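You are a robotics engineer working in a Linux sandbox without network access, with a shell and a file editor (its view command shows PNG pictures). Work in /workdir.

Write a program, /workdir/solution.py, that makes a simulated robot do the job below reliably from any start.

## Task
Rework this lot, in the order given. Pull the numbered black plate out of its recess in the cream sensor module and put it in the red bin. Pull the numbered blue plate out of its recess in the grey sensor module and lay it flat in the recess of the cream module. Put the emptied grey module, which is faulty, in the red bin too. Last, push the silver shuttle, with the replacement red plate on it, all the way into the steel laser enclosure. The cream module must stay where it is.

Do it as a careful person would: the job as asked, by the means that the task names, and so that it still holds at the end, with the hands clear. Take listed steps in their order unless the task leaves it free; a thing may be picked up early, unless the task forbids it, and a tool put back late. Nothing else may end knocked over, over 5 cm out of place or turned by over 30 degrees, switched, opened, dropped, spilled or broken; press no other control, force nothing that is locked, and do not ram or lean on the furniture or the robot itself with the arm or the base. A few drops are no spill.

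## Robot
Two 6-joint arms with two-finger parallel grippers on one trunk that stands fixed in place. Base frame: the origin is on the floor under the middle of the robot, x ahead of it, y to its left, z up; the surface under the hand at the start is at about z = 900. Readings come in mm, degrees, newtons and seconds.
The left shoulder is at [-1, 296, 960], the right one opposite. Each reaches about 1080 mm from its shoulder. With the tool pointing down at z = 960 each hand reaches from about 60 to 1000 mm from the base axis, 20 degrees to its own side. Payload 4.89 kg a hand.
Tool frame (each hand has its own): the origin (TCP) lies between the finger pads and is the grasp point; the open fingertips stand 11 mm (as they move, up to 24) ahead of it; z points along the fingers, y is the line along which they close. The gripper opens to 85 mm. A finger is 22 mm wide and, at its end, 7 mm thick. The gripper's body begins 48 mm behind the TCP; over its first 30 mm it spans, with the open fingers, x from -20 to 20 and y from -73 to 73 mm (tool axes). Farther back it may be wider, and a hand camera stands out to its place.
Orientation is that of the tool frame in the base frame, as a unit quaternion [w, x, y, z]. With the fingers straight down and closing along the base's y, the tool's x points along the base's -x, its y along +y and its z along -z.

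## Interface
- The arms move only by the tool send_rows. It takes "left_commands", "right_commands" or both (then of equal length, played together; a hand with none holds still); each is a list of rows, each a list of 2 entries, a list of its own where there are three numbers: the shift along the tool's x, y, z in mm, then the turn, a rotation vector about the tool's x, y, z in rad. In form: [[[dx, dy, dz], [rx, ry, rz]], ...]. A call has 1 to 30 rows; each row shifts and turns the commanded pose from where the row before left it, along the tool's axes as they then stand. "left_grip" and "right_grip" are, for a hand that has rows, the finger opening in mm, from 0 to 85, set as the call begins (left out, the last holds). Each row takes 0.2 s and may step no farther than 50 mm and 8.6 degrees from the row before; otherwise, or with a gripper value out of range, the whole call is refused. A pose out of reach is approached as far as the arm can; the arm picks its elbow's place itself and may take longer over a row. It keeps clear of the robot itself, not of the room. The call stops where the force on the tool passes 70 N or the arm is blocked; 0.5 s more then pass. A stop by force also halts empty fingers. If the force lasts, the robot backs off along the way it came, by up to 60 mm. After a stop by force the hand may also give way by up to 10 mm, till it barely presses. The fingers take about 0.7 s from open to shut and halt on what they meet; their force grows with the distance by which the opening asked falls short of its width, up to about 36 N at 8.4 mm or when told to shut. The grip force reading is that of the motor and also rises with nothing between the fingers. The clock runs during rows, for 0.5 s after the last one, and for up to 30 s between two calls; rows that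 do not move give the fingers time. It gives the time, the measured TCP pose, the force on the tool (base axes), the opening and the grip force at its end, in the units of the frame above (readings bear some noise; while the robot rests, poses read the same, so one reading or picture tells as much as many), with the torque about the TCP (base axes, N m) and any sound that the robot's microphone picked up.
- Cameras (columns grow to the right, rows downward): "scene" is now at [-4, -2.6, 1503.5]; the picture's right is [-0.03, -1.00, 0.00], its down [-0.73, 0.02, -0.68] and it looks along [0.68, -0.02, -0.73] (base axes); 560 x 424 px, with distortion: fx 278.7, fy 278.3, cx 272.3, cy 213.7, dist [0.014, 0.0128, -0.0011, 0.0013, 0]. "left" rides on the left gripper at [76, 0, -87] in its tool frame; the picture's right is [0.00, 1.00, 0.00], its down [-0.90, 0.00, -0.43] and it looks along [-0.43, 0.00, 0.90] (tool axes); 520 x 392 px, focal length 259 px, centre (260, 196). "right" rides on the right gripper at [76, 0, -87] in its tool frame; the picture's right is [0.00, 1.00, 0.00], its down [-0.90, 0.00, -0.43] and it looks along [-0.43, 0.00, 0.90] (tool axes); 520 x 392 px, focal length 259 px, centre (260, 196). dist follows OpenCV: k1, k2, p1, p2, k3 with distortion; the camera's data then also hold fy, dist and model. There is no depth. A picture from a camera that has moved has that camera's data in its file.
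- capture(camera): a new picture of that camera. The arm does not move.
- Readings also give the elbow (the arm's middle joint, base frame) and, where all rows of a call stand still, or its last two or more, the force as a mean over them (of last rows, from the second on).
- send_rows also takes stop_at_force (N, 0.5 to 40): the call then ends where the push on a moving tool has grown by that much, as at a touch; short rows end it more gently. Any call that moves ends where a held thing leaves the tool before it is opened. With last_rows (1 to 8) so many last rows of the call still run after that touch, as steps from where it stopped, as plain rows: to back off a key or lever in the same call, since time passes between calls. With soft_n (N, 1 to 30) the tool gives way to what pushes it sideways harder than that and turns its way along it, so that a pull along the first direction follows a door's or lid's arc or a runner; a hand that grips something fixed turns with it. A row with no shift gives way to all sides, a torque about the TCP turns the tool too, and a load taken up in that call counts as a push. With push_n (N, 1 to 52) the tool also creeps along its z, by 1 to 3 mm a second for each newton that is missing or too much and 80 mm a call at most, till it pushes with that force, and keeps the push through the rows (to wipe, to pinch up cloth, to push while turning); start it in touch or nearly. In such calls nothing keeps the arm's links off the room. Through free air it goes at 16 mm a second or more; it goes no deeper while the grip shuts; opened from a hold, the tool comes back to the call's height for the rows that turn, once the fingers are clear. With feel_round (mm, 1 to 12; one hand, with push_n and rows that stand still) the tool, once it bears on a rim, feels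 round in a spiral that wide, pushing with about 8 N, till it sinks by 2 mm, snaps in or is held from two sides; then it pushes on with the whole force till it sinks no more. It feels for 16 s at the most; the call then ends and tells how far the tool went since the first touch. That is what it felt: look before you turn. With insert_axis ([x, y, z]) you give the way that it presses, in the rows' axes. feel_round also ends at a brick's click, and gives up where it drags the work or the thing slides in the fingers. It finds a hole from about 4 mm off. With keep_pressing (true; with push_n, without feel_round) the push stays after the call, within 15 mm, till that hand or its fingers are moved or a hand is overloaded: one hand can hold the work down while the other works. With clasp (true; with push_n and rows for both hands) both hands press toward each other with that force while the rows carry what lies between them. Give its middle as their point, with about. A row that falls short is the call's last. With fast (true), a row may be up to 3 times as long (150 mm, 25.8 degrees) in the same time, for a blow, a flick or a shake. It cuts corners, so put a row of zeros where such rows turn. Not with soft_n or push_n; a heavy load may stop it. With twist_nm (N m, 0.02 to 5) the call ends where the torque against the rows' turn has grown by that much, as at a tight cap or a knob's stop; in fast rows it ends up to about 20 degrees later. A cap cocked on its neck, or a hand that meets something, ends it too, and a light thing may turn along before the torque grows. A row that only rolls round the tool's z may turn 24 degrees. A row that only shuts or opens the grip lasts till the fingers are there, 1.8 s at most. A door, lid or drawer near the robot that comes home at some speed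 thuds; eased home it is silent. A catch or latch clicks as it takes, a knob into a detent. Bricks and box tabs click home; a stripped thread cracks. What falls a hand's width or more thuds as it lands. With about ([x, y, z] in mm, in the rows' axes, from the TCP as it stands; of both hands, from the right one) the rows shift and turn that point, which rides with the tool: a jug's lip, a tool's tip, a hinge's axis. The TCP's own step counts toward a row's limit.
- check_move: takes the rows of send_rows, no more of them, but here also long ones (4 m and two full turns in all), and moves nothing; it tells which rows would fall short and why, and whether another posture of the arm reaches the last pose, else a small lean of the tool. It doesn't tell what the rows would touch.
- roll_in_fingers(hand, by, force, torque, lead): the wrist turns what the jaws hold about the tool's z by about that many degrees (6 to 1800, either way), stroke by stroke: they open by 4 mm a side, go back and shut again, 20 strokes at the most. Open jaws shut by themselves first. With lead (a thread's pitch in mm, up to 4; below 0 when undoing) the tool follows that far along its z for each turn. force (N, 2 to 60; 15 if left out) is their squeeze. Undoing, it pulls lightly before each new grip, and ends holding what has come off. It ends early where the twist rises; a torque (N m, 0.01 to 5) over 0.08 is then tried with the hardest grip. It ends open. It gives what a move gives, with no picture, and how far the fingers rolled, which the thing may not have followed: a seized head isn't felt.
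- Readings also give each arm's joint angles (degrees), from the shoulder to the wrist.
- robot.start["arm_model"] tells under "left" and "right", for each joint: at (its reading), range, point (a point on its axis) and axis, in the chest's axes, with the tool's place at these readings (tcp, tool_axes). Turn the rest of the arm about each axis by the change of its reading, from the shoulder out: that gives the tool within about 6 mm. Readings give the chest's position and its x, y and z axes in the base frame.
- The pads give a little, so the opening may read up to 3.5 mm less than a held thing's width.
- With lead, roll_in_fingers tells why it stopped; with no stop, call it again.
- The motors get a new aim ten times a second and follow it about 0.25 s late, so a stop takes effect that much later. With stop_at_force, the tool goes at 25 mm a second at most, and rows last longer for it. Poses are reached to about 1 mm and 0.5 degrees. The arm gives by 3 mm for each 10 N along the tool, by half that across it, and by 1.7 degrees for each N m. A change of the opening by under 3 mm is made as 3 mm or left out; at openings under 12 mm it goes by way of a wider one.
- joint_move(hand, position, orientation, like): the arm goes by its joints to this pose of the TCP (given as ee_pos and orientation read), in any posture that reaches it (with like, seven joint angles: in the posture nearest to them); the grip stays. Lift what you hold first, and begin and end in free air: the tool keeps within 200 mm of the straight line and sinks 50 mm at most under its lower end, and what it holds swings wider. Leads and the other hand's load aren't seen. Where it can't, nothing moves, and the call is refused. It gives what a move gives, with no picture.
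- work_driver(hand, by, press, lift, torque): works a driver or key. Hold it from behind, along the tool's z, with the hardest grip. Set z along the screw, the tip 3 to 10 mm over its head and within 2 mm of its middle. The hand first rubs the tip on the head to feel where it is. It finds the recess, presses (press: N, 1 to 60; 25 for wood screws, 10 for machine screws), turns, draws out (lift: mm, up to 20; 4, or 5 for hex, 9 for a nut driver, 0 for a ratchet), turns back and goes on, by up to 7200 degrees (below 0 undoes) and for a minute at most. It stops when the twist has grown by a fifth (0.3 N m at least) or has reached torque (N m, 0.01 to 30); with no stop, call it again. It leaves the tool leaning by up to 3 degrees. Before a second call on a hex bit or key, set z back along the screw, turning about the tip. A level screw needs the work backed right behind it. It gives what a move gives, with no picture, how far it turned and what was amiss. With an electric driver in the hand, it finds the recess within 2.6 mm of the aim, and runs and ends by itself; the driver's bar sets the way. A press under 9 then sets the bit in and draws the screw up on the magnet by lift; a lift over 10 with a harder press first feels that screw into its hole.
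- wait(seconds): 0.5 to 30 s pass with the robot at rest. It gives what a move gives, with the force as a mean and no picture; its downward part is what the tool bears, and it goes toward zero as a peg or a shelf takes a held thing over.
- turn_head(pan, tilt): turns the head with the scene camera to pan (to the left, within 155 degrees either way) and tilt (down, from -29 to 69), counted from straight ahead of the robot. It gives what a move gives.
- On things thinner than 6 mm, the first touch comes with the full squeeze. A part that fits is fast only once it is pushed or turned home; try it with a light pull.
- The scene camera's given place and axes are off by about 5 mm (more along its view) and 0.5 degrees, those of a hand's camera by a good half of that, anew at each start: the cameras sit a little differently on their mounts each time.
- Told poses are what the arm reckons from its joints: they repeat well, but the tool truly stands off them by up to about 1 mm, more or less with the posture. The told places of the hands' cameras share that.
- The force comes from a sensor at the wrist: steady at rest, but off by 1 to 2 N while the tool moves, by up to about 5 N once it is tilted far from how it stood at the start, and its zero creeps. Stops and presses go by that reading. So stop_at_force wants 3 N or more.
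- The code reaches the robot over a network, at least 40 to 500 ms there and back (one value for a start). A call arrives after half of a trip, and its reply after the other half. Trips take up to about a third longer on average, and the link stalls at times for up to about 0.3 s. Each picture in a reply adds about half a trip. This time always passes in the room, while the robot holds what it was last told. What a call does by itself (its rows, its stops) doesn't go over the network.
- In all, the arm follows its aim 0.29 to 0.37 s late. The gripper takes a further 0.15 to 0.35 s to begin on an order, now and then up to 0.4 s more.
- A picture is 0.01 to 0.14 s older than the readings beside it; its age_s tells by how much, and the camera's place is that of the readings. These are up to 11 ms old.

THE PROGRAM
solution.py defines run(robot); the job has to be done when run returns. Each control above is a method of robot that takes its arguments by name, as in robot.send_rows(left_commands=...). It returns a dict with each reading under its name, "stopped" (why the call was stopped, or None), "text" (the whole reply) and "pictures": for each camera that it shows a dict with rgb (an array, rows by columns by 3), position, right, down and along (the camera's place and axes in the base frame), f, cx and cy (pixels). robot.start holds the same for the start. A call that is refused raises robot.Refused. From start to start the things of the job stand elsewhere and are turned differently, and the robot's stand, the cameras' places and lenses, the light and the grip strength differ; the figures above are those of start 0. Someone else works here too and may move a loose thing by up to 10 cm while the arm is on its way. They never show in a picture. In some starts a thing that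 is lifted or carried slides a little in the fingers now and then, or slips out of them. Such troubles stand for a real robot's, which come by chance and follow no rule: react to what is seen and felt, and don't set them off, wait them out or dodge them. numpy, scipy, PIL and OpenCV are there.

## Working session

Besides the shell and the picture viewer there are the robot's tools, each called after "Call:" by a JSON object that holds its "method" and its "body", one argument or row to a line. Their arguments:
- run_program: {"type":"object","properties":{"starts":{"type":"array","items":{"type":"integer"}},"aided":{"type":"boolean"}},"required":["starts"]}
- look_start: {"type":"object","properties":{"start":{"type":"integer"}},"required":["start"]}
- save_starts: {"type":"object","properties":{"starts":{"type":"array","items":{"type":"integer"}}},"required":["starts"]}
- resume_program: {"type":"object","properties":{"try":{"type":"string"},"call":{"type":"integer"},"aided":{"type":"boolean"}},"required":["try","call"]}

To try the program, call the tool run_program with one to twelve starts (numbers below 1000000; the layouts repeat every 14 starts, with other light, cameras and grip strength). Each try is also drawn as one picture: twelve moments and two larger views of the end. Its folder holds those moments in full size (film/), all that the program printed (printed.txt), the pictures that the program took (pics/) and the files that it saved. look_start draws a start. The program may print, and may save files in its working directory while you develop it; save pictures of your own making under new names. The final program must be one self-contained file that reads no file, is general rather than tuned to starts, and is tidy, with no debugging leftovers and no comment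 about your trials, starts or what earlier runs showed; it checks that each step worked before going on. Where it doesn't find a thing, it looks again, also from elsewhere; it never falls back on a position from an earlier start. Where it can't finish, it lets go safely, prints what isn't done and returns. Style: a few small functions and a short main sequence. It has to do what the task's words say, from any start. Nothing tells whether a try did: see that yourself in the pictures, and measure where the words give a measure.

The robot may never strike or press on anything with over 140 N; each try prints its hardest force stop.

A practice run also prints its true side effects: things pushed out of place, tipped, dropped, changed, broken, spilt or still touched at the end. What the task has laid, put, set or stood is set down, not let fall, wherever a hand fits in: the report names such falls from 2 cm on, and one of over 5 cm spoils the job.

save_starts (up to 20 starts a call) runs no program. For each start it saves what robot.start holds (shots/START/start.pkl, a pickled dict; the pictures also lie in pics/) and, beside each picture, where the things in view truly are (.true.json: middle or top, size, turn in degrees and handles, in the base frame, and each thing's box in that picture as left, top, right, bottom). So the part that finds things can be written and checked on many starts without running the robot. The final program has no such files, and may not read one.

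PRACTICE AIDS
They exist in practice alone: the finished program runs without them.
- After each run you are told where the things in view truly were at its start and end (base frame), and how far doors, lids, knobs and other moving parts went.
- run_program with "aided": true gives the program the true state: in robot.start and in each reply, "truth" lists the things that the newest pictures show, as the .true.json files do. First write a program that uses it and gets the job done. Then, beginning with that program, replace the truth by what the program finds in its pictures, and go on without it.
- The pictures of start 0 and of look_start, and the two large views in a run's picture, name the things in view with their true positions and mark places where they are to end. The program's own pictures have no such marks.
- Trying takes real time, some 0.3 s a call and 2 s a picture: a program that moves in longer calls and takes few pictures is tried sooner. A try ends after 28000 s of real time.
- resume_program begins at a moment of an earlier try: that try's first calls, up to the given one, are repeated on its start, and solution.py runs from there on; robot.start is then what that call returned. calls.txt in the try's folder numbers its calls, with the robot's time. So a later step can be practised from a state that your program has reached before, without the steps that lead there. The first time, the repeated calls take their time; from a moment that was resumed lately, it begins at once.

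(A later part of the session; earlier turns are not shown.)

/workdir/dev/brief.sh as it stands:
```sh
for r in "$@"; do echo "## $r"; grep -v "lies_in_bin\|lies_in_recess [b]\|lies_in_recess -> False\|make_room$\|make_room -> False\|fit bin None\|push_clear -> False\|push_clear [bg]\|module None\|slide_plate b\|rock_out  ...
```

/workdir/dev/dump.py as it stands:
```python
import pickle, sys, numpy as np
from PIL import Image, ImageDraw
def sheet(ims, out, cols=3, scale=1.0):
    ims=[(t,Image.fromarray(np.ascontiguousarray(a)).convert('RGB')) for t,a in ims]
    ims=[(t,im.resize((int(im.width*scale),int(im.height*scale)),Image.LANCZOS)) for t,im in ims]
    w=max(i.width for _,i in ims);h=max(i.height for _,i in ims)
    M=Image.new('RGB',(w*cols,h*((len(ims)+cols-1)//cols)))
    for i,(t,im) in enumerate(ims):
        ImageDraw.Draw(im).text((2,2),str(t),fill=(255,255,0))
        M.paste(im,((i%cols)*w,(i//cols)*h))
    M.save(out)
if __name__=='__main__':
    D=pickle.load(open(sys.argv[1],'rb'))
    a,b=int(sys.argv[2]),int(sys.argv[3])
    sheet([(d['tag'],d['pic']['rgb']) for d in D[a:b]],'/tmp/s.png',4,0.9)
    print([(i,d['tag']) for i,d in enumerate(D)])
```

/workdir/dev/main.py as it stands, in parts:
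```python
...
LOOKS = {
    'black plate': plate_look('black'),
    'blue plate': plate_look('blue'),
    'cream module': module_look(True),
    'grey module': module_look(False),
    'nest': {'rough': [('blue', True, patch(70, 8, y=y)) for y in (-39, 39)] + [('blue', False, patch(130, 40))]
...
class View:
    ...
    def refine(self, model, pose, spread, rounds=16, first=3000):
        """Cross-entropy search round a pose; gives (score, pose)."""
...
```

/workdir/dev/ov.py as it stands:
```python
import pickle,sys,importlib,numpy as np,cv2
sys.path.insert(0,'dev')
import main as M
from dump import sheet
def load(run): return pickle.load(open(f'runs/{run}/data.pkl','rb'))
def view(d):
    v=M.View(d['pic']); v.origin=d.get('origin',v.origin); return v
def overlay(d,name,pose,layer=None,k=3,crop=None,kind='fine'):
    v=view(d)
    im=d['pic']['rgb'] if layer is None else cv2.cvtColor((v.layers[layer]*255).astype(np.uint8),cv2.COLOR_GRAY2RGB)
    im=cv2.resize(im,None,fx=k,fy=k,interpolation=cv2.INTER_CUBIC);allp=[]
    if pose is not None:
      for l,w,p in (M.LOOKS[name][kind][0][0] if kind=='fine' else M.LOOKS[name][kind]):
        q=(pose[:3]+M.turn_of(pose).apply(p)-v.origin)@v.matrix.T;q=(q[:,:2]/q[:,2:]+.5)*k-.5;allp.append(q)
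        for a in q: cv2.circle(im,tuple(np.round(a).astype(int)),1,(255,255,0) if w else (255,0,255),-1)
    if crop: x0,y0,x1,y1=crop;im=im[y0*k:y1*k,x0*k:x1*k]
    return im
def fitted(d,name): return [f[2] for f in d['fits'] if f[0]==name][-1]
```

```bash
cd /workdir && sh dev/brief.sh 025_start122 | head -90; sh dev/brief.sh 025_start123 | head -120
```

```text
## 025_start122
 3.8 calibrate
 14.7 #2 fit black plate [421.5 247.1 923.7 89.7 0.2 2.5] s 0.65 err [-3.5 -3.9 -0.8] yaw -0.3 tilt 0
 21.9 #3 fit black plate [428.3 254.6 924.6 89.8 0.3 -0.7] s 0.72 err [3.3 3.6 0.1] yaw -0.2 tilt 0
 28.8 stop touch [424.9 251.1 949.6] gap 20.1
 28.8 shift [ 3.8 3.3 -1.2] table 900.4 {'nest': array([427.7, 247.5, 914.0, 88.7]), 'blue plate': array([593.8, 24.8, 9
 33.4 #4 fit bin [738.6 218.5 991.5 193.0 0.0 0.0] s 0.76 err [-1.4 -0.5 1.5] yaw 0.0 tilt 0
 36.1 #5 fit bin [739.4 218.5 991.3 193.0 0.0 0.0] s 0.82 err [-0.6 -0.5 1.3] yaw -0.0 tilt 0
 41.1 #6 fit black plate [425.0 251.0 925.7 89.7 0.2 -0.4] s 0.67 err [-0.0 0.0 1.2] yaw -0.3 tilt 0
 41.1 #6 fit cream module [425.0 251.5 924.9 89.6 0.0 0.0] s 0.62 err [-0.0 0.5 0.4] yaw -0.4 tilt 0
 46.2 #7 fit black plate [425.3 251.0 926.0 89.6 0.5 0.3] s 0.73 err [ 0.3 -0.0 1.5] yaw -0.4 tilt 0
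 49.3 stop touch [411.0 251.0 941.6] gap 56.1
 52.8 #8 fit black plate [418.0 251.6 925.9 -90.3 -0.5 -0.2] s 0.68 err [ 1.0 -0.4 1.4] yaw -0.3 tilt 0
 52.8 slide_plate -> True
 56.0 stop touch [415.9 252.0 937.8] gap 56.1
 64.9 rock_out -> True
 64.9 put_in_bin black plate
 68.8 stop LEFT ['heard: thud'] [ 618.3 236.6 1044.9] gap 10.5
 68.8 put_in_bin RAISED Slipped()
 70.5 #9 fit black plate [573.7 239.3 902.5 95.8 0.5 -0.4] s 0.66 err [-0.3 0.3 0.0] yaw -0.2 tilt 0
 72.6 #10 fit black plate [574.2 238.6 901.2 95.6 0.4 0.4] s 0.57 err [ 0.2 -0.4 -1.3] yaw -0.4 tilt 0
 72.6 pinch_up black plate
 79.9 stop touch [574.5 238.3 964.6] gap 58.5
 79.9 pinch_up -> False
 82.6 #11 fit black plate [574.1 238.8 901.7 95.7 0.2 0.1] s 0.56 err [ 0.1 -0.2 -0.8] yaw -0.3 tilt 0
 82.6 pinch_up black plate
 89.9 stop touch [574.2 238.1 964.8] gap 58.5
 89.9 pinch_up -> False
 93.2 #12 fit black plate [574.2 238.7 901.4 95.7 0.1 0.1] s 0.53 err [ 0.2 -0.3 -1.1] yaw -0.3 tilt 0
 93.2 pinch_up black plate
 100.6 stop touch [574.1 239.0 964.5] gap 57.9
 100.6 pinch_up -> False
 103.4 #13 fit black plate [574.3 239.2 901.6 95.6 2.1 0.3] s 0.56 err [ 0.3 0.2 -0.9] yaw -0.4 tilt 0
 103.4 pinch_up black plate
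 110.6 stop touch [574.5 238.6 964.9] gap 58.5
 110.6 pinch_up -> False
 114.0 #14 fit black plate [573.9 238.8 901.4 95.7 0.3 -0.4] s 0.57 err [-0.1 -0.2 -1.1] yaw -0.3 tilt 0
 114.0 pinch_up black plate
 121.5 stop touch [574.3 238.8 964.5] gap 58.5
 121.5 pinch_up -> False
 124.9 #15 fit black plate [573.9 238.7 901.2 95.6 -0.2 -0.0] s 0.53 err [-0.1 -0.3 -1.3] yaw -0.4 tilt 0
 124.9 pinch_up black plate
 132.2 stop touch [573.7 238.7 964.3] gap 58.5
 132.2 pinch_up -> False
 135.6 #16 fit black plate [574.2 239.3 902.1 95.7 2.3 -0.6] s 0.56 err [ 0.2 0.3 -0.4] yaw -0.3 tilt 0
 135.6 pinch_up black plate
 142.8 stop touch [574.3 239.0 964.4] gap 58.5
 142.8 pinch_up -> False
 146.1 #17 fit black plate [574.1 238.9 901.7 95.7 0.8 0.1] s 0.59 err [ 0.1 -0.1 -0.8] yaw -0.3 tilt 0
 146.1 pinch_up black plate
 153.4 stop touch [574.5 238.5 964.2] gap 58.5
 153.4 pinch_up -> False
 156.2 #18 fit black plate [574.2 238.8 901.3 95.6 1.1 0.1] s 0.56 err [ 0.2 -0.2 -1.2] yaw -0.4 tilt 0
 156.2 pinch_up black plate
 163.6 stop touch [574.0 238.5 964.4] gap 58.5
 163.6 pinch_up -> False
 166.9 #19 fit black plate [574.2 238.7 901.5 95.7 0.9 -0.2] s 0.58 err [ 0.2 -0.3 -1.0] yaw -0.3 tilt 0
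 166.9 pinch_up black plate
 174.1 stop touch [575.1 238.3 964.5] gap 58.5
 174.1 pinch_up -> False
 176.8 #20 fit black plate [574.0 238.4 901.5 95.7 0.3 0.3] s 0.56 err [ 0.0 -0.6 -1.0] yaw -0.3 tilt 0
 176.8 pinch_up black plate
 184.2 stop touch [573.8 238.4 964.1] gap 58.5
 184.2 pinch_up -> False
 187.5 #21 fit black plate [574.2 238.8 901.9 95.7 0.4 -3.8] s 0.55 err [ 0.2 -0.2 -0.6] yaw -0.3 tilt 0
 187.5 withdraw
## 025_start123
 3.7 calibrate
 15.5 #2 fit black plate [427.1 203.1 925.8 90.3 -1.0 -1.4] s 0.65 err [2.1 2.1 1.3] yaw 0.3 tilt 0
 23.6 #3 fit black plate [423.8 198.2 925.8 90.2 0.3 2.3] s 0.70 err [-1.2 -2.8 1.3] yaw 0.2 tilt 0
 31.8 stop touch [425.7 201.1 949.6] gap 19.9
 31.8 shift [-2.5 -1.6 0.9] table 900.3 {'nest': array([420.1, 204.0, 914.0, 89.4]), 'blue plate': array([598.3, -25.7, 
 38.4 #4 fit bin [757.6 157.5 990.7 308.8 0.0 0.0] s 0.81 err [0.6 0.5 0.7] yaw 0.8 tilt 0
 43.1 #5 fit black plate [425.6 200.4 924.6 90.3 0.6 -0.1] s 0.70 err [ 0.6 -0.6 0.1] yaw 0.3 tilt 0
 43.1 #5 fit cream module [425.6 200.7 924.8 90.3 0.0 0.0] s 0.65 err [ 0.6 -0.3 0.3] yaw 0.3 tilt 0
 48.5 #6 fit black plate [425.8 200.5 925.3 90.1 0.2 0.1] s 0.75 err [ 0.8 -0.5 0.8] yaw 0.1 tilt 0
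 52.3 stop touch [411.5 200.1 941.6] gap 56.0
 56.4 #7 fit black plate [418.3 201.6 925.5 -89.6 -0.2 0.0] s 0.69 err [ 1.3 -0.4 1.0] yaw 0.4 tilt 0
 56.4 slide_plate -> True
 60.4 stop touch [417.3 200.8 937.8] gap 56.0
 70.6 rock_out -> True
 70.6 put_in_bin black plate
 72.5 put_in_bin RAISED Slipped()
 74.4 #8 fit black plate [419.5 204.4 926.2 -90.1 1.8 -0.6] s 0.70 err [ 1.5 -0.6 -0.3] yaw -0.1 tilt 2
 74.4 #8 fit cream module [425.4 200.9 924.8 -89.8 0.0 0.0] s 0.66 err [ 1.4 -0.1 0.3] yaw 0.2 tilt 0
 80.2 #9 fit black plate [419.8 203.8 926.9 -90.2 1.4 0.1] s 0.75 err [ 1.8 -1.2 0.4] yaw -0.2 tilt 2
 84.3 stop touch [405.8 203.1 943.3] gap 56.3
 88.3 #10 fit black plate [418.0 202.3 927.0 -90.2 1.4 -0.1] s 0.71 err [ 1.0 -0.7 0.5] yaw -0.2 tilt 2
 92.2 stop touch [404.1 202.6 942.7] gap 56.3
 95.9 #11 fit black plate [418.5 200.9 925.4 -90.1 -0.2 -0.1] s 0.72 err [ 1.5 -1.1 0.9] yaw -0.1 tilt 0
 95.9 slide_plate -> True
 100.2 stop touch [416.7 200.7 937.8] gap 56.3
 110.7 rock_out -> True
 110.7 put_in_bin black plate
 112.5 stop LEFT [ 425.1 201.1 1045.0] gap 36.0
 112.5 put_in_bin RAISED Slipped()
 114.3 #12 fit black plate [427.9 202.3 925.9 -93.5 1.4 -0.5] s 0.65 err [ 0.9 -0.7 -0.6] yaw 0.5 tilt 2
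 114.3 #12 fit cream module [425.6 200.6 924.8 -89.4 0.0 0.0] s 0.66 err [ 0.6 -0.4 0.3] yaw 0.6 tilt 0
 120.3 #13 fit black plate [428.6 202.2 927.1 -93.6 1.4 -0.2] s 0.74 err [ 1.6 -0.8 0.6] yaw 0.4 tilt 2
 124.4 stop touch [411.5 202.7 942.5] gap 56.0
 128.7 #14 fit black plate [422.6 199.9 925.5 -92.9 -0.2 -0.1] s 0.65 err [ 1.6 -0.1 1.0] yaw 0.1 tilt 0
 132.5 stop touch [408.6 200.0 941.6] gap 56.0
 136.4 #15 fit black plate [418.6 199.6 925.4 -92.3 -0.1 0.2] s 0.72 err [ 1.6 -0.4 0.9] yaw 0.7 tilt 0
 136.4 slide_plate -> True
 140.4 stop touch [416.5 199.8 937.8] gap 56.0
 150.6 rock_out -> True
 150.6 put_in_bin black plate
 157.0 #16 fit bin [686.7 215.5 990.1 309.4 0.0 0.0] s 0.45 err [ 0.7 -1.5 0.1] yaw 0.4 tilt 0
 160.9 #17 fit bin [686.3 216.1 990.3 309.5 0.0 0.0] s 0.69 err [ 0.3 -0.9 0.3] yaw 0.5 tilt 0
 160.9 #17 fit black plate [ 679.8 209.7 1032.3 39.7 -0.0 -0.2] s 0.77 err [ 1.8 -0.3 0.8] yaw 0.7 tilt 1
 168.1 stop LEFT [686.9 216.5 968.8] gap 23.1
 168.1 put_in_bin RAISED Slipped()
 171.7 #18 fit black plate [680.5 222.4 905.8 45.5 0.0 0.3] s 0.55 err [ 1.5 -0.6 -0.7] yaw 0.5 tilt 0
 171.7 #18 fit bin [686.8 216.0 990.3 309.1 0.0 0.0] s 0.79 err [ 0.8 -1.0 0.3] yaw 0.1 tilt 0
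 177.7 #19 fit blue plate [590.7 -20.4 926.5 90.3 -0.2 -0.7] s 0.69 err [ 0.7 -0.4 -0.0] yaw 0.3 tilt 0
 177.7 #19 fit grey module [590.9 -20.1 926.9 90.3 0.0 0.0] s 0.78 err [ 0.9 -0.1 0.4] yaw 0.3 tilt 0
 177.7 #19 fit grey module [590.9 -20.1 926.9 90.3 0.0 0.0] s 0.78 err [ 0.9 -0.1 0.4] yaw 0.3 tilt 0
 183.9 #20 fit blue plate [591.3 -20.8 927.1 90.2 0.2 -0.1] s 0.68 err [ 1.3 -0.8 0.6] yaw 0.2 tilt 0
 187.8 stop touch [576.3 -20.8 943.6] gap 56.3
 191.9 #21 fit blue plate [584.5 -20.5 927.4 -90.2 -0.1 0.0] s 0.62 err [ 1.5 -0.5 0.9] yaw -0.2 tilt 0
 191.9 slide_plate -> True
 196.0 stop touch [581.9 -19.8 937.8] gap 56.3
 206.4 rock_out -> True
 206.4 lay_in_recess blue plate
 210.4 stop LEFT ['heard: thud'] [ 500.2 100.1 1044.3] gap 11.5
 210.4 lay_in_recess RAISED Slipped()
 211.8 #22 fit blue plate [522.0 72.3 903.5 90.2 0.0 0.6] s 0.53 err [ 1.0 -0.7 1.0] yaw 0.2 tilt 0
 214.3 #23 fit blue plate [522.1 72.4 902.5 90.0 -1.0 1.1] s 0.60 err [ 1.1 -0.6 -0.0] yaw -0.0 tilt 0
 228.1 stop touch [478.7 72.1 924.2] gap 0.0
 231.3 push_clear -> True
 237.1 #24 fit blue plate [544.8 71.9 902.6 88.6 -0.0 3.1] s 0.61 err [ 0.8 -0.1 0.1] yaw 0.6 tilt 0
 237.1 pinch_up blue plate
 248.9 stop touch [544.7 71.7 919.6] gap 58.4
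 255.7 pinch_up -> True
 255.7 lay_in_recess blue plate
 262.8 #25 fit blue plate [426.4 200.7 941.5 -88.9 -0.3 0.1] s 0.72 err [ 1.4 -0.3 0.0] yaw 0.1 tilt 0
 267.1 stop touch [425.2 201.1 944.0] gap 50.0
 272.6 #26 fit blue plate [428.9 229.3 883.7 1.3 -50.9 -2.0] s 0.36 err [ 3.9 27.3 -40.8] yaw -88.7 tilt 0
 277.2 #27 fit blue plate [428.5 224.1 903.0 -2.9 -75.7 5.4] s 0.37 err [ 3.5 22.1 -21.5] yaw 87.1 tilt 0
 277.2 #27 fit cream module [425.4 200.9 924.8 90.6 0.0 0.0] s 0.64 err [ 0.4 -0.1 0.3] yaw 0.6 tilt 0
 277.2 #27 fit cream module [425.4 200.9 924.8 90.6 0.0 0.0] s 0.64 err [ 0.4 -0.1 0.3] yaw 0.6 tilt 0
 277.2 pinch_up blue plate
 286.1 stop touch [429.2 223.8 944.4] gap 58.4
 286.1 pinch_up -> False
 290.1 #28 fit blue plate [427.6 223.9 906.4 -8.9 -75.7 11.8] s 0.39 err [ 2.6 22.9 -18.1] yaw 81.1 tilt 0
 290.1 #28 fit cream module [425.5 200.7 924.8 90.7 0.0 0.0] s 0.65 err [ 0.5 -0.3 0.3] yaw 0.7 tilt 0
 290.1 #28 fit cream module [425.5 200.7 924.8 90.7 0.0 0.0] s 0.65 err [ 0.5 -0.3 0.3] yaw 0.7 tilt 0
 290.1 pinch_up blue plate
 298.5 stop touch [427.2 223.9 947.8] gap 58.4
 298.5 pinch_up -> False
 301.7 #29 fit blue plate [425.8 200.9 924.5 90.5 0.5 -0.1] s 0.63 err [ 0.8 -0.1 0.0] yaw 0.5 tilt 0
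 306.1 #30 fit blue plate [425.4 201.0 924.7 90.7 0.1 -0.0] s 0.62 err [0.4 0.0 0.2] yaw 0.7 tilt 0
 306.1 #30 fit cream module [425.5 201.5 924.8 90.5 0.0 0.0] s 0.66 err [0.5 0.5 0.3] yaw 0.5 tilt 0
 311.4 #31 fit blue plate [426.0 200.8 925.4 90.5 0.2 0.2] s 0.69 err [ 1.0 -0.2 0.9] yaw 0.5 tilt 0
 311.4 slide_plate -> True
 311.4 lies_in_recess -> True
 316.8 #32 fit grey module [594.2 -20.8 927.0 -91.7 0.0 0.0] s 0.78 err [1.2 0.2 0.5] yaw 0.3 tilt 0
 322.2 #33 fit grey module [594.6 -20.7 927.6 -91.7 0.0 0.0] s 0.82 err [1.6 0.3 1.1] yaw 0.3 tilt 0
 327.0 take_module -> True
 327.0 put_in_bin grey module
 328.6 stop LEFT [ 594.0 -21.2 1008.1] gap 29.7
 328.6 put_in_bin RAISED Slipped()
 331.1 #34 fit grey module [593.8 -20.4 927.4 -91.2 0.0 0.0] s 0.78 err [ 0.8 -0.4 0.9] yaw 0.8 tilt 0
 336.4 #35 fit grey module [594.0 -20.6 927.5 -91.2 0.0 0.0] s 0.82 err [ 1.0 -0.6 1.0] yaw 0.8 tilt 0
 341.0 take_module -> True
 341.0 put_in_bin grey module
 346.4 #36 fit bin [686.0 218.0 990.3 309.2 0.0 0.0] s 0.64 err [-0.0 1.0 0.3] yaw 0.2 tilt 0
 346.4 #36 fit grey module [ 680.7 223.4 1040.5 -50.0 0.0 0.0] s 0.68 err [ 0.7 -0.6 1.0] yaw 0.0 tilt 0
 357.0 stop touch [685.5 218.7 939.0] gap 53.9
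 363.4 #37 fit grey module [685.2 219.1 932.9 -50.6 0.0 0.0] s 0.76 err [ 1.2 -0.9 -0.6] yaw 0.4 tilt 0
 363.4 #37 fit bin [687.9 215.2 988.7 309.6 0.0 0.0] s 0.74 err [ 1.9 -1.8 -1.3] yaw 0.6 tilt 0
 363.4 push_shuttle
 367.8 #38 fit red plate [ 611.0 -320.4 957.0 270.9 0.0 0.0] s 0.78 err [ 1.0 -0.4 0.0] yaw 0.9 tilt 0
 392.5 stop touch ['heard: click'] [ 609.4 -260.1 990.7] gap 0.0
 396.3 withdraw
```

```bash
cd /workdir && ls runs/025_start123 runs/025_start123/film; cat runs/025_start123/calls.txt | head -120 | cut -c1-200
```

```text
runs/025_start123:
calls.txt
data.pkl
film
film.png
log.txt
pics
printed.txt
solution.py

runs/025_start123/film:
00_0s.png
01_29s.png
02_48s.png
03_73s.png
04_96s.png
05_118s.png
06_149s.png
07_178s.png
08_226s.png
09_286s.png
10_339s.png
11_400s.png
1 2.0 s send_rows
2 3.7 s send_rows
3 4.0 s capture
4 10.5 s capture
5 15.5 s send_rows
6 15.8 s capture
7 20.1 s send_rows
8 23.6 s send_rows
9 23.9 s capture
10 27.4 s send_rows
11 29.3 s send_rows
12 31.8 s send_rows
13 33.7 s send_rows
14 38.4 s send_rows
15 38.7 s capture
16 43.1 s send_rows
17 43.4 s capture
18 46.5 s send_rows
19 48.5 s send_rows
20 48.8 s capture
21 50.5 s send_rows
22 52.3 s send_rows
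23 53.4 s send_rows
24 55.1 s send_rows
25 56.4 s send_rows
26 56.7 s capture
27 58.3 s send_rows
28 60.4 s send_rows
29 62.5 s send_rows
30 63.8 s send_rows
31 65.3 s send_rows
32 67.0 s send_rows
33 69.1 s send_rows
34 70.6 s send_rows
35 72.5 s send_rows
36 74.4 s send_rows
37 74.9 s capture
38 78.3 s send_rows
39 80.2 s send_rows
40 80.5 s capture
41 82.4 s send_rows
42 84.3 s send_rows
43 85.4 s send_rows
44 86.9 s send_rows
45 88.3 s send_rows
46 88.6 s capture
47 90.2 s send_rows
48 92.2 s send_rows
49 93.3 s send_rows
50 94.6 s send_rows
51 95.9 s send_rows
52 96.3 s capture
53 98.0 s send_rows
54 100.2 s send_rows
55 102.3 s send_rows
56 103.7 s send_rows
57 105.2 s send_rows
58 107.1 s send_rows
59 109.2 s send_rows
60 110.7 s send_rows
61 112.5 s send_rows
62 114.3 s send_rows
63 114.7 s capture
64 118.4 s send_rows
65 120.3 s send_rows
66 120.6 s capture
67 122.3 s send_rows
68 124.4 s send_rows
69 125.5 s send_rows
70 127.3 s send_rows
71 128.7 s send_rows
72 129.0 s capture
73 130.7 s send_rows
74 132.5 s send_rows
75 133.6 s send_rows
76 135.1 s send_rows
77 136.4 s send_rows
78 136.7 s capture
79 138.4 s send_rows
80 140.4 s send_rows
81 142.5 s send_rows
82 143.8 s send_rows
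83 145.3 s send_rows
84 147.2 s send_rows
85 149.1 s send_rows
86 150.6 s send_rows
87 152.5 s send_rows
88 157.0 s send_rows
89 157.4 s capture
90 160.9 s send_rows
91 161.3 s capture
92 164.2 s send_rows
93 168.1 s send_rows
94 169.8 s send_rows
95 171.7 s send_rows
96 172.0 s capture
97 177.7 s send_rows
98 178.1 s capture
99 182.0 s send_rows
100 183.9 s send_rows
101 184.2 s capture
102 185.9 s send_rows
103 187.8 s send_rows
104 188.9 s send_rows
105 190.6 s send_rows
106 191.9 s send_rows
107 192.3 s capture
108 193.9 s send_rows
109 196.0 s send_rows
110 198.1 s send_rows
111 199.4 s send_rows
112 200.9 s send_rows
113 202.8 s send_rows
114 204.9 s send_rows
115 206.4 s send_rows
116 208.3 s send_rows
117 210.4 s send_rows
118 211.8 s send_rows
119 212.1 s capture
120 214.3 s send_rows
```

```bash
cd /workdir && cat dev/x_pinch.py; sh dev/brief.sh 025_start115 | sed -n 20,75p; for r in runs/0[12]*; do [ -f $r/log.txt ] && echo $r $(grep -c "pinch_up -> True" $r/log.txt) $(grep -c "pinch_up RAISED" $r/log.txt) $(grep -c "RAISED Slipped" $r/log.txt); done | column -c 160
```

```text
def run(robot):
    arm = Arm(robot, 'left')
    def plate():
        T = robot.capture(camera='left')['truth']
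        return min([t for t in T if t['name'] == 'marked plate'], key=lambda t: np.linalg.norm(arm.position - t['centre']))
    c = np.array([550, 151, 901.]); yaw = -85; home = np.array([510, 30.])
    def drag(c, yaw):
        arm.move([c[0], c[1], 950], downward(yaw), grip=58, rest=3); arm.move([c[0], c[1], 926]); arm.touch(15); arm.grip(44)
        if c[1] > 100: arm.move([c[0], 60, arm.aim[0][2] + 1], step=10, pressing=True)
        arm.move([*home, 921], downward(-90), step=10, pressing=True); arm.grip(58)
        return np.array([*home, 901]), -90
    c, yaw = drag(c, yaw)
    variants = [(0, 0, 0, 1), (0, 0, 0, .5), (10, 0, 0, 1), (10, 0, 0, .5), (18, 0, 0, 1), (10, 2, 0, 1)]
    res = {v: '' for v in variants}
    for rep in range(6):
        for v in variants:
            lean, press, gap, step = v
            arm.move([c[0], c[1], 950], downward(yaw), grip=58, rest=1)
            t = plate(); c = np.array(t['centre'], float); yaw = arm.easy_yaw(t['yaw'])
            if apart(c, home) > 25: c, yaw = drag(c, yaw)
            R = downward(yaw, lean=lean); low = R.apply([-11 * np.sign(lean), 0, tip_reach(58)])
            arm.move(np.array([c[0], c[1], 908]) - low, R, rest=1); arm.touch(15); z0 = arm.position[2]
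            if press: arm.move(arm.aim[0] - press * UP, step=3, pressing=True)
            arm.grip(gap); g1 = arm.gap; z1 = arm.position[2]; F = robot.last['left_ft_force'][2]; G = robot.last['left_gripper_force']
            arm.move([*arm.aim[0][:2], z0 + 6], step=step, pressing=True)
            arm.move([*arm.aim[0][:2], z0 + 20], step=5, pressing=True); g2 = arm.gap; info = ''
            if g2 > 47.5:
                t = plate(); info = f"z {t['centre'][2] - arm.position[2]:.1f} tilt {t['tilt']}"
                q = arm.position.copy(); arm.move(q + [0, 0, 40], step=20); arm.move(q + [-50, 0, 40], step=25); arm.move(q, rest=20, step=25)
                t = plate(); info += f" -> z {t['centre'][2] - arm.position[2]:.1f} tilt {t['tilt']}"
            ok = arm.gap > 47.5
            res[v] += '+' if ok else 'o' if g2 > 47.5 else '-'
            _P(v, 'z', round(z0, 1), round(z1, 1), 'F', F, 'G', G, 'gaps', g1, g2, arm.gap, info)
            if ok: arm.touch(25)
            arm.grip(58)
    print(res)
 79.1 rock_out -> True
 79.1 put_in_bin black plate
 84.7 #11 fit bin [783.9 136.0 990.1 108.9 0.0 0.0] s 0.71 err [-1.1 0.0 0.1] yaw -0.1 tilt 0
 84.7 #11 fit black plate [ 778.0 135.1 1034.3 18.8 -0.3 -2.2] s 0.61 err [ 0.0 1.1 -0.2] yaw -0.2 tilt 2
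 95.3 stop touch [783.4 136.3 925.2] gap 50.1
 100.2 #12 fit black plate [784.5 137.3 904.8 19.2 -1.0 1.3] s 0.47 err [ 0.5 0.3 -1.7] yaw 0.2 tilt 0
 100.2 #12 fit bin [784.3 136.3 990.3 108.8 0.0 0.0] s 0.81 err [-0.7 0.3 0.3] yaw -0.2 tilt 0
 104.8 #13 fit blue plate [590.1 30.8 926.3 90.0 0.6 -0.2] s 0.61 err [ 0.1 0.8 -0.2] yaw -0.0 tilt 0
 104.8 #13 fit grey module [590.3 31.1 927.9 89.9 0.0 0.0] s 0.73 err [0.3 1.1 1.4] yaw -0.1 tilt 0
 104.8 #13 fit grey module [590.3 31.1 927.9 89.9 0.0 0.0] s 0.73 err [0.3 1.1 1.4] yaw -0.1 tilt 0
 110.6 #14 fit blue plate [590.5 30.7 927.5 89.7 0.4 0.6] s 0.69 err [0.5 0.7 1.0] yaw -0.3 tilt 0
 113.9 stop touch [575.6 30.2 943.5] gap 56.4
 117.4 #15 fit blue plate [585.9 30.8 927.4 -90.4 -0.5 -0.2] s 0.57 err [0.9 0.8 0.9] yaw -0.4 tilt 0
 120.6 stop touch [571.6 30.9 943.5] gap 56.4
 123.9 #16 fit blue plate [585.4 30.9 927.8 -90.3 -0.4 -0.4] s 0.59 err [0.4 0.9 1.3] yaw -0.3 tilt 0
 127.2 stop touch [571.3 31.1 943.2] gap 56.4
 130.3 #17 fit blue plate [585.2 30.7 927.4 -90.3 -0.6 0.3] s 0.60 err [0.2 0.7 0.9] yaw -0.3 tilt 0
 133.7 stop touch [571.2 31.0 943.4] gap 56.4
 136.8 slide_plate -> False
 139.6 #18 fit blue plate [583.6 30.8 926.6 -90.1 -0.6 0.8] s 0.61 err [-0.4 0.8 0.1] yaw -0.1 tilt 0
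 139.6 #18 fit grey module [590.3 31.0 927.8 -90.1 0.0 0.0] s 0.74 err [0.3 1.0 1.3] yaw -0.1 tilt 0
 139.6 #18 fit grey module [590.3 31.0 927.8 -90.1 0.0 0.0] s 0.74 err [0.3 1.0 1.3] yaw -0.1 tilt 0
 145.2 #19 fit blue plate [584.1 30.9 927.3 -90.2 -0.4 -0.3] s 0.69 err [0.1 0.9 0.8] yaw -0.2 tilt 0
 145.2 slide_plate -> True
 148.8 stop touch [581.5 30.7 937.4] gap 56.4
 158.0 rock_out -> True
 158.0 lay_in_recess blue plate
 159.6 stop LEFT [ 590.1 30.8 1041.6] gap 22.5
 159.6 lay_in_recess RAISED Slipped()
 160.7 #20 fit blue plate [508.2 29.2 906.9 91.2 -1.0 3.6] s 0.95 err [1.2 2.2 4.4] yaw -0.8 tilt 180
 163.4 #21 fit blue plate [506.7 29.6 909.0 91.5 -2.5 1.5] s 0.95 err [-0.3 2.6 6.5] yaw -0.5 tilt 180
 163.4 pinch_up blue plate
 175.3 stop touch [507.3 28.6 919.5] gap 58.5
 179.5 pinch_up RAISED Slipped()
 182.7 #22 fit blue plate [441.9 11.6 907.1 95.3 -0.5 3.1] s 0.95 err [0.9 2.6 4.6] yaw -0.7 tilt 180
 185.0 #23 fit blue plate [440.7 11.2 908.3 95.5 -2.1 0.2] s 0.97 err [-0.3 2.2 5.8] yaw -0.5 tilt 180
 185.0 pinch_up blue plate
 195.8 stop touch [440.8 10.9 919.4] gap 58.5
 201.8 pinch_up -> True
 201.8 lay_in_recess blue plate
 203.3 stop LEFT [ 441.2 11.0 1041.3] gap 20.1
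 203.3 lay_in_recess RAISED Slipped()
 205.0 #24 fit blue plate [437.9 33.3 907.8 96.0 -2.5 1.0] s 0.96 err [-0.1 1.3 5.3] yaw 0.0 tilt 180
 207.1 #25 fit blue plate [437.7 33.7 908.4 96.0 -2.3 0.2] s 0.96 err [-0.3 1.7 5.9] yaw -0.0 tilt 180
 207.1 pinch_up blue plate
 218.8 stop touch [438.0 34.3 919.5] gap 57.9
 224.7 pinch_up -> True
 224.7 lay_in_recess blue plate
 230.3 stop LEFT [424.9 252.3 998.7] gap 31.2
 230.3 lay_in_recess RAISED Slipped()
 232.9 #26 fit blue plate None s 0.35 
 238.4 #28 fit blue plate None s 0.42 
 246.9 #30 fit blue plate None s 0.50 
 252.8 #32 fit blue plate None s 0.35 
 257.9 withdrawbash: column: command not found
```

```bash
cd /workdir && for r in runs/0[12]*; do [ -f $r/log.txt ] && printf "%s:%s/%s/%s " ${r#runs/} $(grep -c "pinch_up -> True" $r/log.txt) $(grep -c "pinch_up RAISED" $r/log.txt) $(grep -c "RAISED Slipped" $r/log.txt); done; echo; for r in 022_start105 023_start105 024_start105; do echo $r; grep "gaps" runs/$r/log.txt | cut -c1-130 | head -24; cat runs/$r/printed.txt | tail -2; done
```

```text
010_start0:0/0/0 010_start1:0/0/0 010_start2:0/0/0 010_start3:0/0/0 010_start4:0/0/0 010_start5:0/0/0 011_start0:0/0/0 011_start10:0/0/0 011_start4:0/0/0 011_start7:0/0/0 011_start8:0/0/0 011_start9:0/0/0 012_start13:0/0/0 012_start6:0/0/0 013_start13:0/0/0 013_start6:0/7/8 015_start13:0/0/0 016_start6:0/0/1 017_start6:0/0/0 018_start6:0/0/0 019_start101:0/0/1 019_start105:0/0/1 019_start111:1/0/2 020_start101:0/0/0 021_start101:2/0/3 021_start104:4/2/7 021_start105:1/10/12 022_start105:0/0/0 023_start105:0/0/0 024_start105:0/0/0 025_start112:0/0/0 025_start113:0/0/0 025_start114:0/0/0 025_start115:2/1/4 025_start116:0/0/0 025_start117:0/0/0 025_start118:0/0/0 025_start119:0/0/0 025_start120:0/0/0 025_start121:0/0/1 025_start122:0/0/1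 025_start123:1/0/5 
022_start105
 128.6 (0, 0, 40, 5) z 919.6 921.2 F 4.2 gaps 49.9 40.3 40.3 
 137.9 (0, 0, 0, 5) z 919.6 921.3 F 5.0 gaps 49.9 8.9 8.9 
 149.7 (0, 4, 40, 5) z 919.8 921.2 F 12.0 gaps 49.9 39.6 39.6 
 160.4 (0, 4, 0, 5) z 919.6 921.3 F 13.8 gaps 49.9 39.1 39.1 
 178.2 (0, 0, 40, 1) z 919.7 921.4 F 4.4 gaps 49.9 49.9 49.9 z -20.8 tilt 0 -> z -20.0 tilt 1
 191.5 (8, 0, 40, 5) z 920.5 922.5 F 4.3 gaps 49.9 49.9 40.3 z -22.2 tilt 0 -> z -39.7 tilt 0
 201.4 (25, 0, 40, 5) z 928.4 928.6 F -0.2 gaps 40.3 40.3 40.3 
 211.9 (45, 0, 40, 5) z 930.6 930.8 F -1.0 gaps 40.3 40.3 40.3 
 223.0 (0, -1.2, 40, 5) z 928.1 929.5 F -0.2 gaps 40.1 40.1 40.1 
 231.9 (0, 0, 43, 5) z 928.8 928.8 F 0.2 gaps 42.7 43.2 43.2 
 240.8 (0, 0, 40, 5) z 929.0 929.1 F 0.1 gaps 40.1 40.1 40.1 
 249.9 (0, 0, 0, 5) z 927.8 927.8 F -0.4 gaps 0.0 0.0 0.0 
 260.5 (0, 4, 40, 5) z 928.3 925.8 F 1.4 gaps 40.1 40.1 40.1 
 270.7 (0, 4, 0, 5) z 929.0 927.0 F 6.6 gaps 0.0 0.0 0.0 
 282.9 (0, 0, 40, 1) z 929.5 929.5 F 0.3 gaps 40.1 40.1 40.1 
 297.6 (8, 0, 40, 5) z 920.9 922.7 F 3.8 gaps 49.9 49.9 40.1 z -21.5 tilt 0 -> z -45.7 tilt 0
 307.3 (25, 0, 40, 5) z 931.1 931.7 F -0.9 gaps 40.1 40.1 40.1 
 317.9 (45, 0, 40, 5) z 929.0 929.0 F -1.0 gaps 40.1 40.1 40.1 
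 328.6 (0, -1.2, 40, 5) z 928.7 930.0 F -0.1 gaps 40.8 40.8 40.8 
 337.4 (0, 0, 43, 5) z 928.7 928.8 F -0.1 gaps 43.7 43.7 43.7 
 346.2 (0, 0, 40, 5) z 929.1 929.6 F -0.1 gaps 40.3 40.3 40.3 
 355.2 (0, 0, 0, 5) z 928.8 928.6 F 0.1 gaps 0.0 0.0 0.0 
 365.6 (0, 4, 40, 5) z 928.9 925.6 F 0.8 gaps 40.8 40.8 40.8 
 375.8 (0, 4, 0, 5) z 929.2 926.9 F 4.2 gaps 0.0 0.0 0.0 
{(0, 0, 40, 5): '---', (0, 0, 0, 5): '---', (0, 4, 40, 5): '---', (0, 4, 0, 5): '---', (0, 0, 40, 1): '+--', (8, 0, 40, 5): 'oo-', (25, 0, 40, 5): '---', (45, 0, 40, 5): '---', (0, -1.2, 40, 5): '---', (0, 0, 43, 5): '---'}
023_start105
 143.3 (0, 0, 40, 5) z 919.5 921.1 F 4.7 G 20.6 gaps 49.9 40.1 40.1 
 159.1 (0, 0, 40, 1) z 919.5 921.2 F 4.0 G 20.2 gaps 49.9 49.9 49.9 z -20.6 tilt 0 -> z -20.5 tilt 0
 180.8 (0, 4, 40, 1) z 919.2 921.3 F 13.9 G 21.2 gaps 49.9 49.9 39.6 z -20.1 tilt 0 -> z -38.8 tilt 0
 197.0 (0, 0, 0, 1) z 919.7 921.1 F 5.4 G 21.6 gaps 49.9 49.9 49.9 z -20.4 tilt 0 -> z -20.7 tilt 0
 211.7 (0, -1.5, 40, 1) z 919.6 925.0 F 10.0 G 2.9 gaps 42.0 41.3 41.3 
 223.4 (0, 0, 44, 1) z 919.4 921.2 F 4.2 G 11.9 gaps 49.9 43.9 43.9 
 234.7 (3, 0, 40, 1) z 920.1 925.4 F 12.4 G 3.5 gaps 42.5 40.3 40.3 
 250.4 (10, 0, 40, 1) z 920.8 922.8 F 3.8 G 19.0 gaps 49.9 49.9 49.9 z -23.0 tilt 1 -> z -22.8 tilt 1
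 264.4 (-4, 0, 40, 1) z 920.2 922.2 F 5.2 G 20.0 gaps 49.9 40.1 40.1 
 275.1 (0, 0, 40, 5) z 919.5 921.2 F 4.9 G 20.4 gaps 49.9 40.1 40.1 
 290.8 (0, 0, 40, 1) z 919.7 921.4 F 5.0 G 20.1 gaps 49.9 49.9 49.9 z -20.7 tilt 0 -> z -20.3 tilt 0
 312.7 (0, 4, 40, 1) z 919.6 921.1 F 13.9 G 21.5 gaps 49.9 49.9 49.9 z -20.5 tilt 0 -> z -20.1 tilt 0
 331.3 (0, 0, 0, 1) z 919.3 921.4 F 5.2 G 21.9 gaps 49.9 49.9 49.9 z -20.4 tilt 0 -> z -20.6 tilt 0
 350.9 (0, -1.5, 40, 1) z 919.1 921.5 F 2.6 G 20.9 gaps 49.9 49.9 49.9 z -20.8 tilt 0 -> z -20.7 tilt 0
 364.9 (0, 0, 44, 1) z 919.6 921.3 F 5.4 G 12.8 gaps 49.9 43.7 43.7 
 375.9 (3, 0, 40, 1) z 920.1 922.1 F 4.0 G 20.4 gaps 49.9 40.1 40.1 
 391.4 (10, 0, 40, 1) z 921.4 922.8 F 4.1 G 20.3 gaps 49.9 49.9 49.9 z -22.1 tilt 0 -> z -22.4 tilt 0
 409.7 (-4, 0, 40, 1) z 920.1 922.0 F 4.3 G 19.7 gaps 49.9 49.9 49.9 z -21.3 tilt 0 -> z -21.1 tilt 0
 423.2 (0, 0, 40, 5) z 919.5 921.3 F 4.8 G 20.1 gaps 49.9 40.1 40.1 
 434.6 (0, 0, 40, 1) z 919.7 921.4 F 4.4 G 20.7 gaps 49.9 40.1 40.1 
 449.0 (0, 4, 40, 1) z 919.7 921.2 F 11.6 G 17.9 gaps 49.9 41.3 41.3 
 465.2 (0, 0, 0, 1) z 919.6 921.2 F 4.9 G 22.1 gaps 49.9 49.9 49.9 z -20.2 tilt 0 -> z -20.4 tilt 0
 480.5 (0, -1.5, 40, 1) z 919.4 921.2 F 3.3 G 20.8 gaps 49.9 39.6 39.6 
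 491.7 (0, 0, 44, 1) z 919.6 921.2 F 4.0 G 12.2 gaps 49.9 43.7 43.7 
{(0, 0, 40, 5): '----', (0, 0, 40, 1): '++-+', (0, 4, 40, 1): 'o+--', (0, 0, 0, 1): '++++', (0, -1.5, 40, 1): '-+-+', (0, 0, 44, 1): '----', (3, 0, 40, 1): '--+-', (10, 0, 40, 1): '++++', (-4, 0, 40, 1): '-+-+'}
024_start105
 151.6 (0, 0, 0, 1) z 919.5 921.1 F 4.8 G 21.9 gaps 49.9 49.9 49.9 z -20.3 tilt 0 -> z -20.7 tilt 0
 175.3 (0, 0, 0, 0.5) z 919.4 921.2 F 5.4 G 20.6 gaps 49.9 49.9 49.9 z -20.4 tilt 0 -> z -20.9 tilt 0
 196.5 (10, 0, 0, 1) z 921.1 922.8 F 5.0 G 21.2 gaps 49.9 49.9 49.9 z -23.0 tilt 2 -> z -23.0 tilt 2
 216.2 (10, 0, 0, 0.5) z 920.9 923.0 F 4.8 G 22.1 gaps 49.9 49.9 38.9 z -23.2 tilt 3 -> z -39.6 tilt 0
 236.1 (18, 0, 0, 1) z 921.9 923.6 F 4.9 G 21.8 gaps 49.9 49.9 49.9 z -23.9 tilt 1 -> z -23.8 tilt 2
 260.5 (10, 2, 0, 1) z 920.9 922.9 F 10.0 G 19.4 gaps 49.9 49.9 49.9 z -22.4 tilt 0 -> z -22.2 tilt 1
 282.5 (0, 0, 0, 1) z 919.3 921.4 F 5.2 G 21.6 gaps 49.9 49.9 49.9 z -20.7 tilt 0 -> z -20.5 tilt 0
 305.5 (0, 0, 0, 0.5) z 919.4 921.3 F 5.4 G 22.0 gaps 49.9 48.0 0.0 z -38.5 tilt 0 -> z -38.4 tilt 0
 325.0 (10, 0, 0, 1) z 921.3 923.0 F 5.1 G 21.4 gaps 49.9 49.9 49.9 z -23.2 tilt 1 -> z -22.2 tilt 1
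 348.4 (10, 0, 0, 0.5) z 921.0 922.9 F 4.9 G 21.2 gaps 49.9 49.9 49.9 z -23.1 tilt 1 -> z -22.5 tilt 2
 371.0 (18, 0, 0, 1) z 921.8 923.6 F 4.5 G 20.5 gaps 49.9 49.9 49.9 z -23.8 tilt 1 -> z -23.1 tilt 1
 395.3 (10, 2, 0, 1) z 921.1 922.8 F 9.5 G 19.1 gaps 49.9 49.9 49.9 z -23.2 tilt 1 -> z -23.3 tilt 1
 417.4 (0, 0, 0, 1) z 919.5 921.2 F 5.0 G 21.8 gaps 49.9 49.9 0.0 z -20.8 tilt 0 -> z -38.8 tilt 0
 438.2 (0, 0, 0, 0.5) z 919.7 921.3 F 5.2 G 21.8 gaps 49.9 49.9 49.9 z -20.6 tilt 0 -> z -20.5 tilt 1
 458.2 (10, 0, 0, 1) z 921.2 922.7 F 4.5 G 21.6 gaps 49.9 49.9 49.9 z -21.7 tilt 0 -> z -22.5 tilt 0
 481.5 (10, 0, 0, 0.5) z 920.9 922.7 F 5.4 G 21.9 gaps 49.9 49.9 49.9 z -21.9 tilt 0 -> z -22.8 tilt 0
 503.8 (18, 0, 0, 1) z 922.0 923.8 F 5.3 G 21.8 gaps 49.9 49.9 0.0 z -23.1 tilt 1 -> z -41.6 tilt 0
 527.8 (10, 2, 0, 1) z 924.0 928.1 F 13.8 G 12.5 gaps 0.0 0.0 0.0 
 547.9 (0, 0, 0, 1) z 919.6 921.2 F 5.4 G 21.6 gaps 49.9 49.9 49.9 z -20.6 tilt 0 -> z -20.4 tilt 0
 571.5 (0, 0, 0, 0.5) z 919.3 921.3 F 5.2 G 22.2 gaps 49.9 49.9 49.9 z -20.8 tilt 0 -> z -20.3 tilt 0
 593.4 (10, 0, 0, 1) z 921.0 922.8 F 4.7 G 21.7 gaps 49.9 49.9 49.9 z -24.0 tilt 4 -> z -23.5 tilt 3
 616.4 (10, 0, 0, 0.5) z 921.0 922.8 F 4.3 G 21.8 gaps 49.9 49.9 49.9 z -22.8 tilt 0 -> z -22.0 tilt 0
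 638.8 (18, 0, 0, 1) z 921.8 923.6 F 4.9 G 21.6 gaps 49.9 49.9 49.9 z -22.9 tilt 0 -> z -22.8 tilt 0
 662.8 (10, 2, 0, 1) z 921.0 922.9 F 9.5 G 21.4 gaps 49.9 49.9 49.9 z -22.1 tilt 1 -> z -22.4 tilt 1
{(0, 0, 0, 1): '++o+++', (0, 0, 0, 0.5): '+o++--', (10, 0, 0, 1): '++++++', (10, 0, 0, 0.5): 'o+++++', (18, 0, 0, 1): '++o+o+', (10, 2, 0, 1): '++-++o'}
```

```bash
cd /workdir && cat > /tmp/a.py <<'E'
import sys; sys.path.insert(0,'dev')
from ov import *
np.set_printoptions(precision=2,suppress=True,linewidth=200)
D=load('025_start123')
for n in (26,27,29):
    d=D[n]; print(n,d['pos'],d['gap'])
    for name,g,p in d['fits']:
        if name=='blue plate':
            v=view(d)
            for x in g:
                s,q=v.refine(M.LOOKS[name]['fine'][0][0],x,M.LOOKS[name]['spread'])
                print('  ',x,'->',round(float(s),2),q)
    print([ (t['name'],t['centre'],t['yaw']) for t in d['truth'] if 'plate' in t['name']])
cv2.imwrite('/tmp/o.png',cv2.cvtColor(np.hstack([D[n]['pic']['rgb'] for n in (26,27,29)]),cv2.COLOR_RGB2BGR))
E
python /tmp/a.py
```

```text
26 [ 426.1  181.6 1045.4] 85.0
   [425.65 200.59 924.85 -89.41   0.     0.  ] -> 0.13 [429.99 201.07 920.27 -89.63  -3.54   5.48]
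   [424.62 200.64 925.35  91.55   0.     0.  ] -> 0.6 [425.45 201.22 924.72  90.64   0.13  -0.45]
   [430.25 233.39 904.35   0.4    0.     0.  ] -> 0.41 [419.18 229.08 863.57   2.64 -59.91  -9.94]
   [431.7  162.14 904.35  -1.69   0.     0.  ] -> 0.23 [424.02 149.06 877.04   4.19  -7.5   -8.39]
[('marked plate', [679.0, 223.0, 905.0], 45.0), ('marked plate', [425.0, 202.0, 923.0], -90.0)]
27 [ 446.5  230.1 1045.6] 85.0
   [428.94 229.33 883.69   1.26 -50.87  -1.99] -> 0.25 [425.96 224.7  882.79   3.33 -60.83  -2.69]
   [420.88 236.36 904.35  -0.74   0.     0.  ] -> 0.22 [423.84 230.47 924.42   3.92  29.45   7.83]
   [406.41 202.   925.35  88.45   0.     0.  ] -> 0.23 [402.79 199.75 929.03  92.28  -6.47   0.59]
   [421.14 162.61 904.35   2.84   0.     0.  ] -> 0.19 [430.94 154.82 873.47   3.36 -12.98 -18.34]
[('marked plate', [679.0, 223.0, 905.0], 45.0), ('marked plate', [425.0, 202.0, 923.0], -90.0)]
29 [ 445.2  221.  1045.5] 85.0
   [427.58 223.89 906.4   -8.85 -75.66  11.76] -> 0.37 [428.17 223.67 905.76  -6.86 -75.96   9.34]
   [406.85 201.33 925.35  90.28   0.     0.  ] -> 0.24 [403.43 200.01 927.48  91.97  -4.04   0.65]
   [433.49 235.5  904.35   2.02   0.     0.  ] -> 0.21 [427.55 231.11 915.18   2.9   21.04   9.84]
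   [428.51 199.45 925.35  92.24   0.     0.  ] -> 0.63 [425.84 200.94 924.55  90.51   0.52  -0.07]
[('marked plate', [679.0, 223.0, 905.0], 45.0), ('marked plate', [425.0, 201.0, 923.0], -90.0)]
```

View /tmp/o.png

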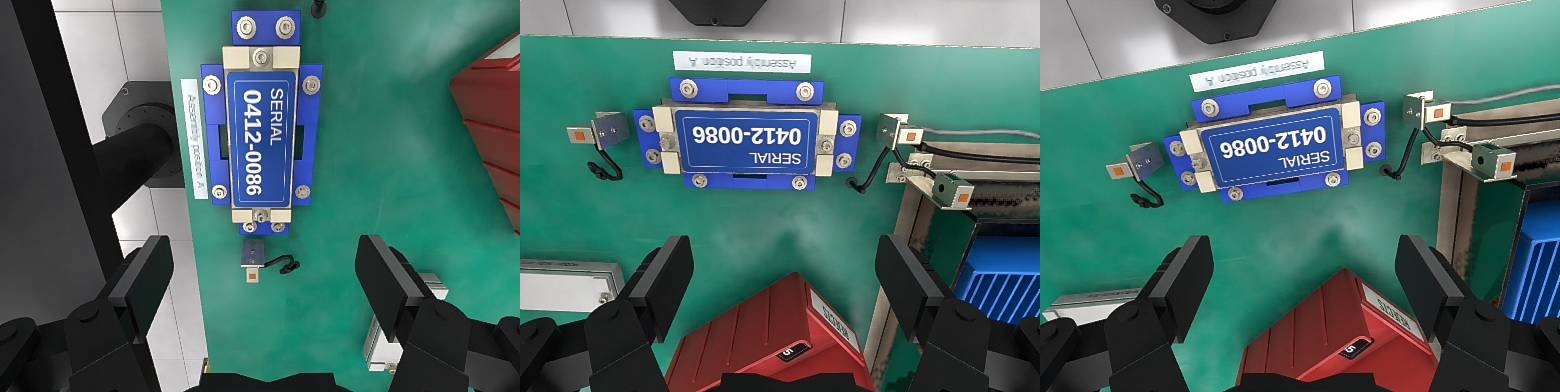

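```bash
cd /workdir && cat > /tmp/a.py <<'E'
import sys,glob,os; sys.path.insert(0,'dev')
from ov import *
for r in sorted(glob.glob('runs/*/data.pkl')):
    run=r.split('/')[1]
    try: D=load(run)
    except Exception: continue
    if not isinstance(D,list) or not D or not isinstance(D[0],dict) or 'truth' not in D[0]: continue
    last={};lt={}
    for d in D:
        for t in d['truth'] or []:
            if t['name'] in('reject bin',):
                c=np.array(t['centre'][:2]);k=t['name']
                if k in last and np.linalg.norm(c-last[k])>15: print(run,k,last[k],'t',lt[k],'->',c,'t',d['t'],'hand',d['pos'].round())
                last[k]=c;lt[k]=d['t']
print(sorted({t['name'] for d in D for t in d['truth'] or []}))
E
python /tmp/a.py; cat dev/refit.py; nproc
```

```text
import sys;sys.path.insert(0,'/workdir/dev')
from ov import *
np.set_printoptions(precision=1,suppress=True,floatmode='fixed')
TN = {'black plate': ('marked plate', 1.5), 'blue plate': ('marked plate', 1.5), 'cream module': ('sensor module', 13.5), 'grey module': ('sensor module', 13.5), 'bin': ('reject bin', 45), 'red plate': ('blank plate', 2)}
name=sys.argv[1]
for run in sys.argv[2:]:
  for d in load(run):
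    for n,gs,p0 in d['fits'][::-1]:
        if n!=name or (p0 is None and name!='bin'): continue
        v=view(d);L=M.LOOKS[name]
        if name=='cream module': gs=[np.array([*g[:2],924.5,g[3],0,0]) for g in gs]
        fs=sorted([v.refine(L['fine'][0][0],g+[0,0,0,f,0,0],L['spread']) for g in gs for f in ((0,180) if name=='bin' else (0,))],key=lambda a:-a[0])
        sc,p=fs[0];ts=[t for t in d['truth'] or [] if t['name']==TN[name][0]]
        if not ts: print(run,d['n'],'no truth',round(sc,2));break
        t=min(ts,key=lambda t:np.linalg.norm(p[:3]-t['centre']))
        other=[s for s,q in fs if abs(M.wrap(q[3]-p[3],360))>90]
        print(run[4:],d['n'],f'{sc:.2f}',f'flip {other[0]:.2f}' if other else '',p[:3]-t['centre']-M.UP*TN[name][1],'yaw',round(M.wrap(p[3]-t['yaw']-90*(name=='bin'),360 if name=='bin' else 180),1));break
2Traceback (most recent call last):
  File "/tmp/a.py", line 14, in <module>
    last[k]=c;lt[k]=d['t']
                    ~^^^^^
KeyError: 't'
```

```bash
cd /workdir && sed -i "s/or 'truth' not in D\[0\]/or 'truth' not in D[0] or 't' not in D[0]/" /tmp/a.py && python /tmp/a.py
```

```text
013_start13 reject bin [641. 247.] t 45.1 -> [670. 247.] t 62.3 hand [ 640.  247. 1045.]
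019_start111 reject bin [641. 247.] t 39.7 -> [671. 247.] t 55.3 hand [ 633.  249. 1045.]
025_start116 reject bin [737. 283.] t 39.0 -> [640. 287.] t 43.8 hand [ 423.  234. 1044.]
025_start117 reject bin [730. 235.] t 39.2 -> [668. 237.] t 43.5 hand [ 424.  184. 1043.]
025_start119 reject bin [702. 280.] t 37.9 -> [640. 329.] t 43.7 hand [ 702.  289. 1044.]
025_start123 reject bin [757. 157.] t 38.4 -> [686. 217.] t 43.1 hand [ 425.  184. 1044.]
['black feed box', 'blank plate', 'blue slotted tray', 'electric screwdriver', 'laser shutter', 'left lid screw of the cream module', 'left lid screw of the grey module', 'marked plate', 'marking shuttle', 'recess of the cream module', 'reject bin', 'right lid screw of the cream module', 'right lid screw of the grey module', 'screwdriver cord', 'sensor module']
```

```bash
cd /workdir && cat > /tmp/a.py <<'E'
import sys; sys.path.insert(0,'dev')
from ov import *
D=load('025_start123')
a=cv2.resize(D[26]['pic']['rgb'][200:310,205:315],None,fx=6,fy=6,interpolation=cv2.INTER_CUBIC)
b=cv2.resize(D[27]['pic']['rgb'][90:200,30:140],None,fx=6,fy=6,interpolation=cv2.INTER_CUBIC)
cv2.imwrite('/tmp/o.png',cv2.cvtColor(np.hstack([a,b]),cv2.COLOR_RGB2BGR))
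E
python /tmp/a.py
```

```text
(no output)
```

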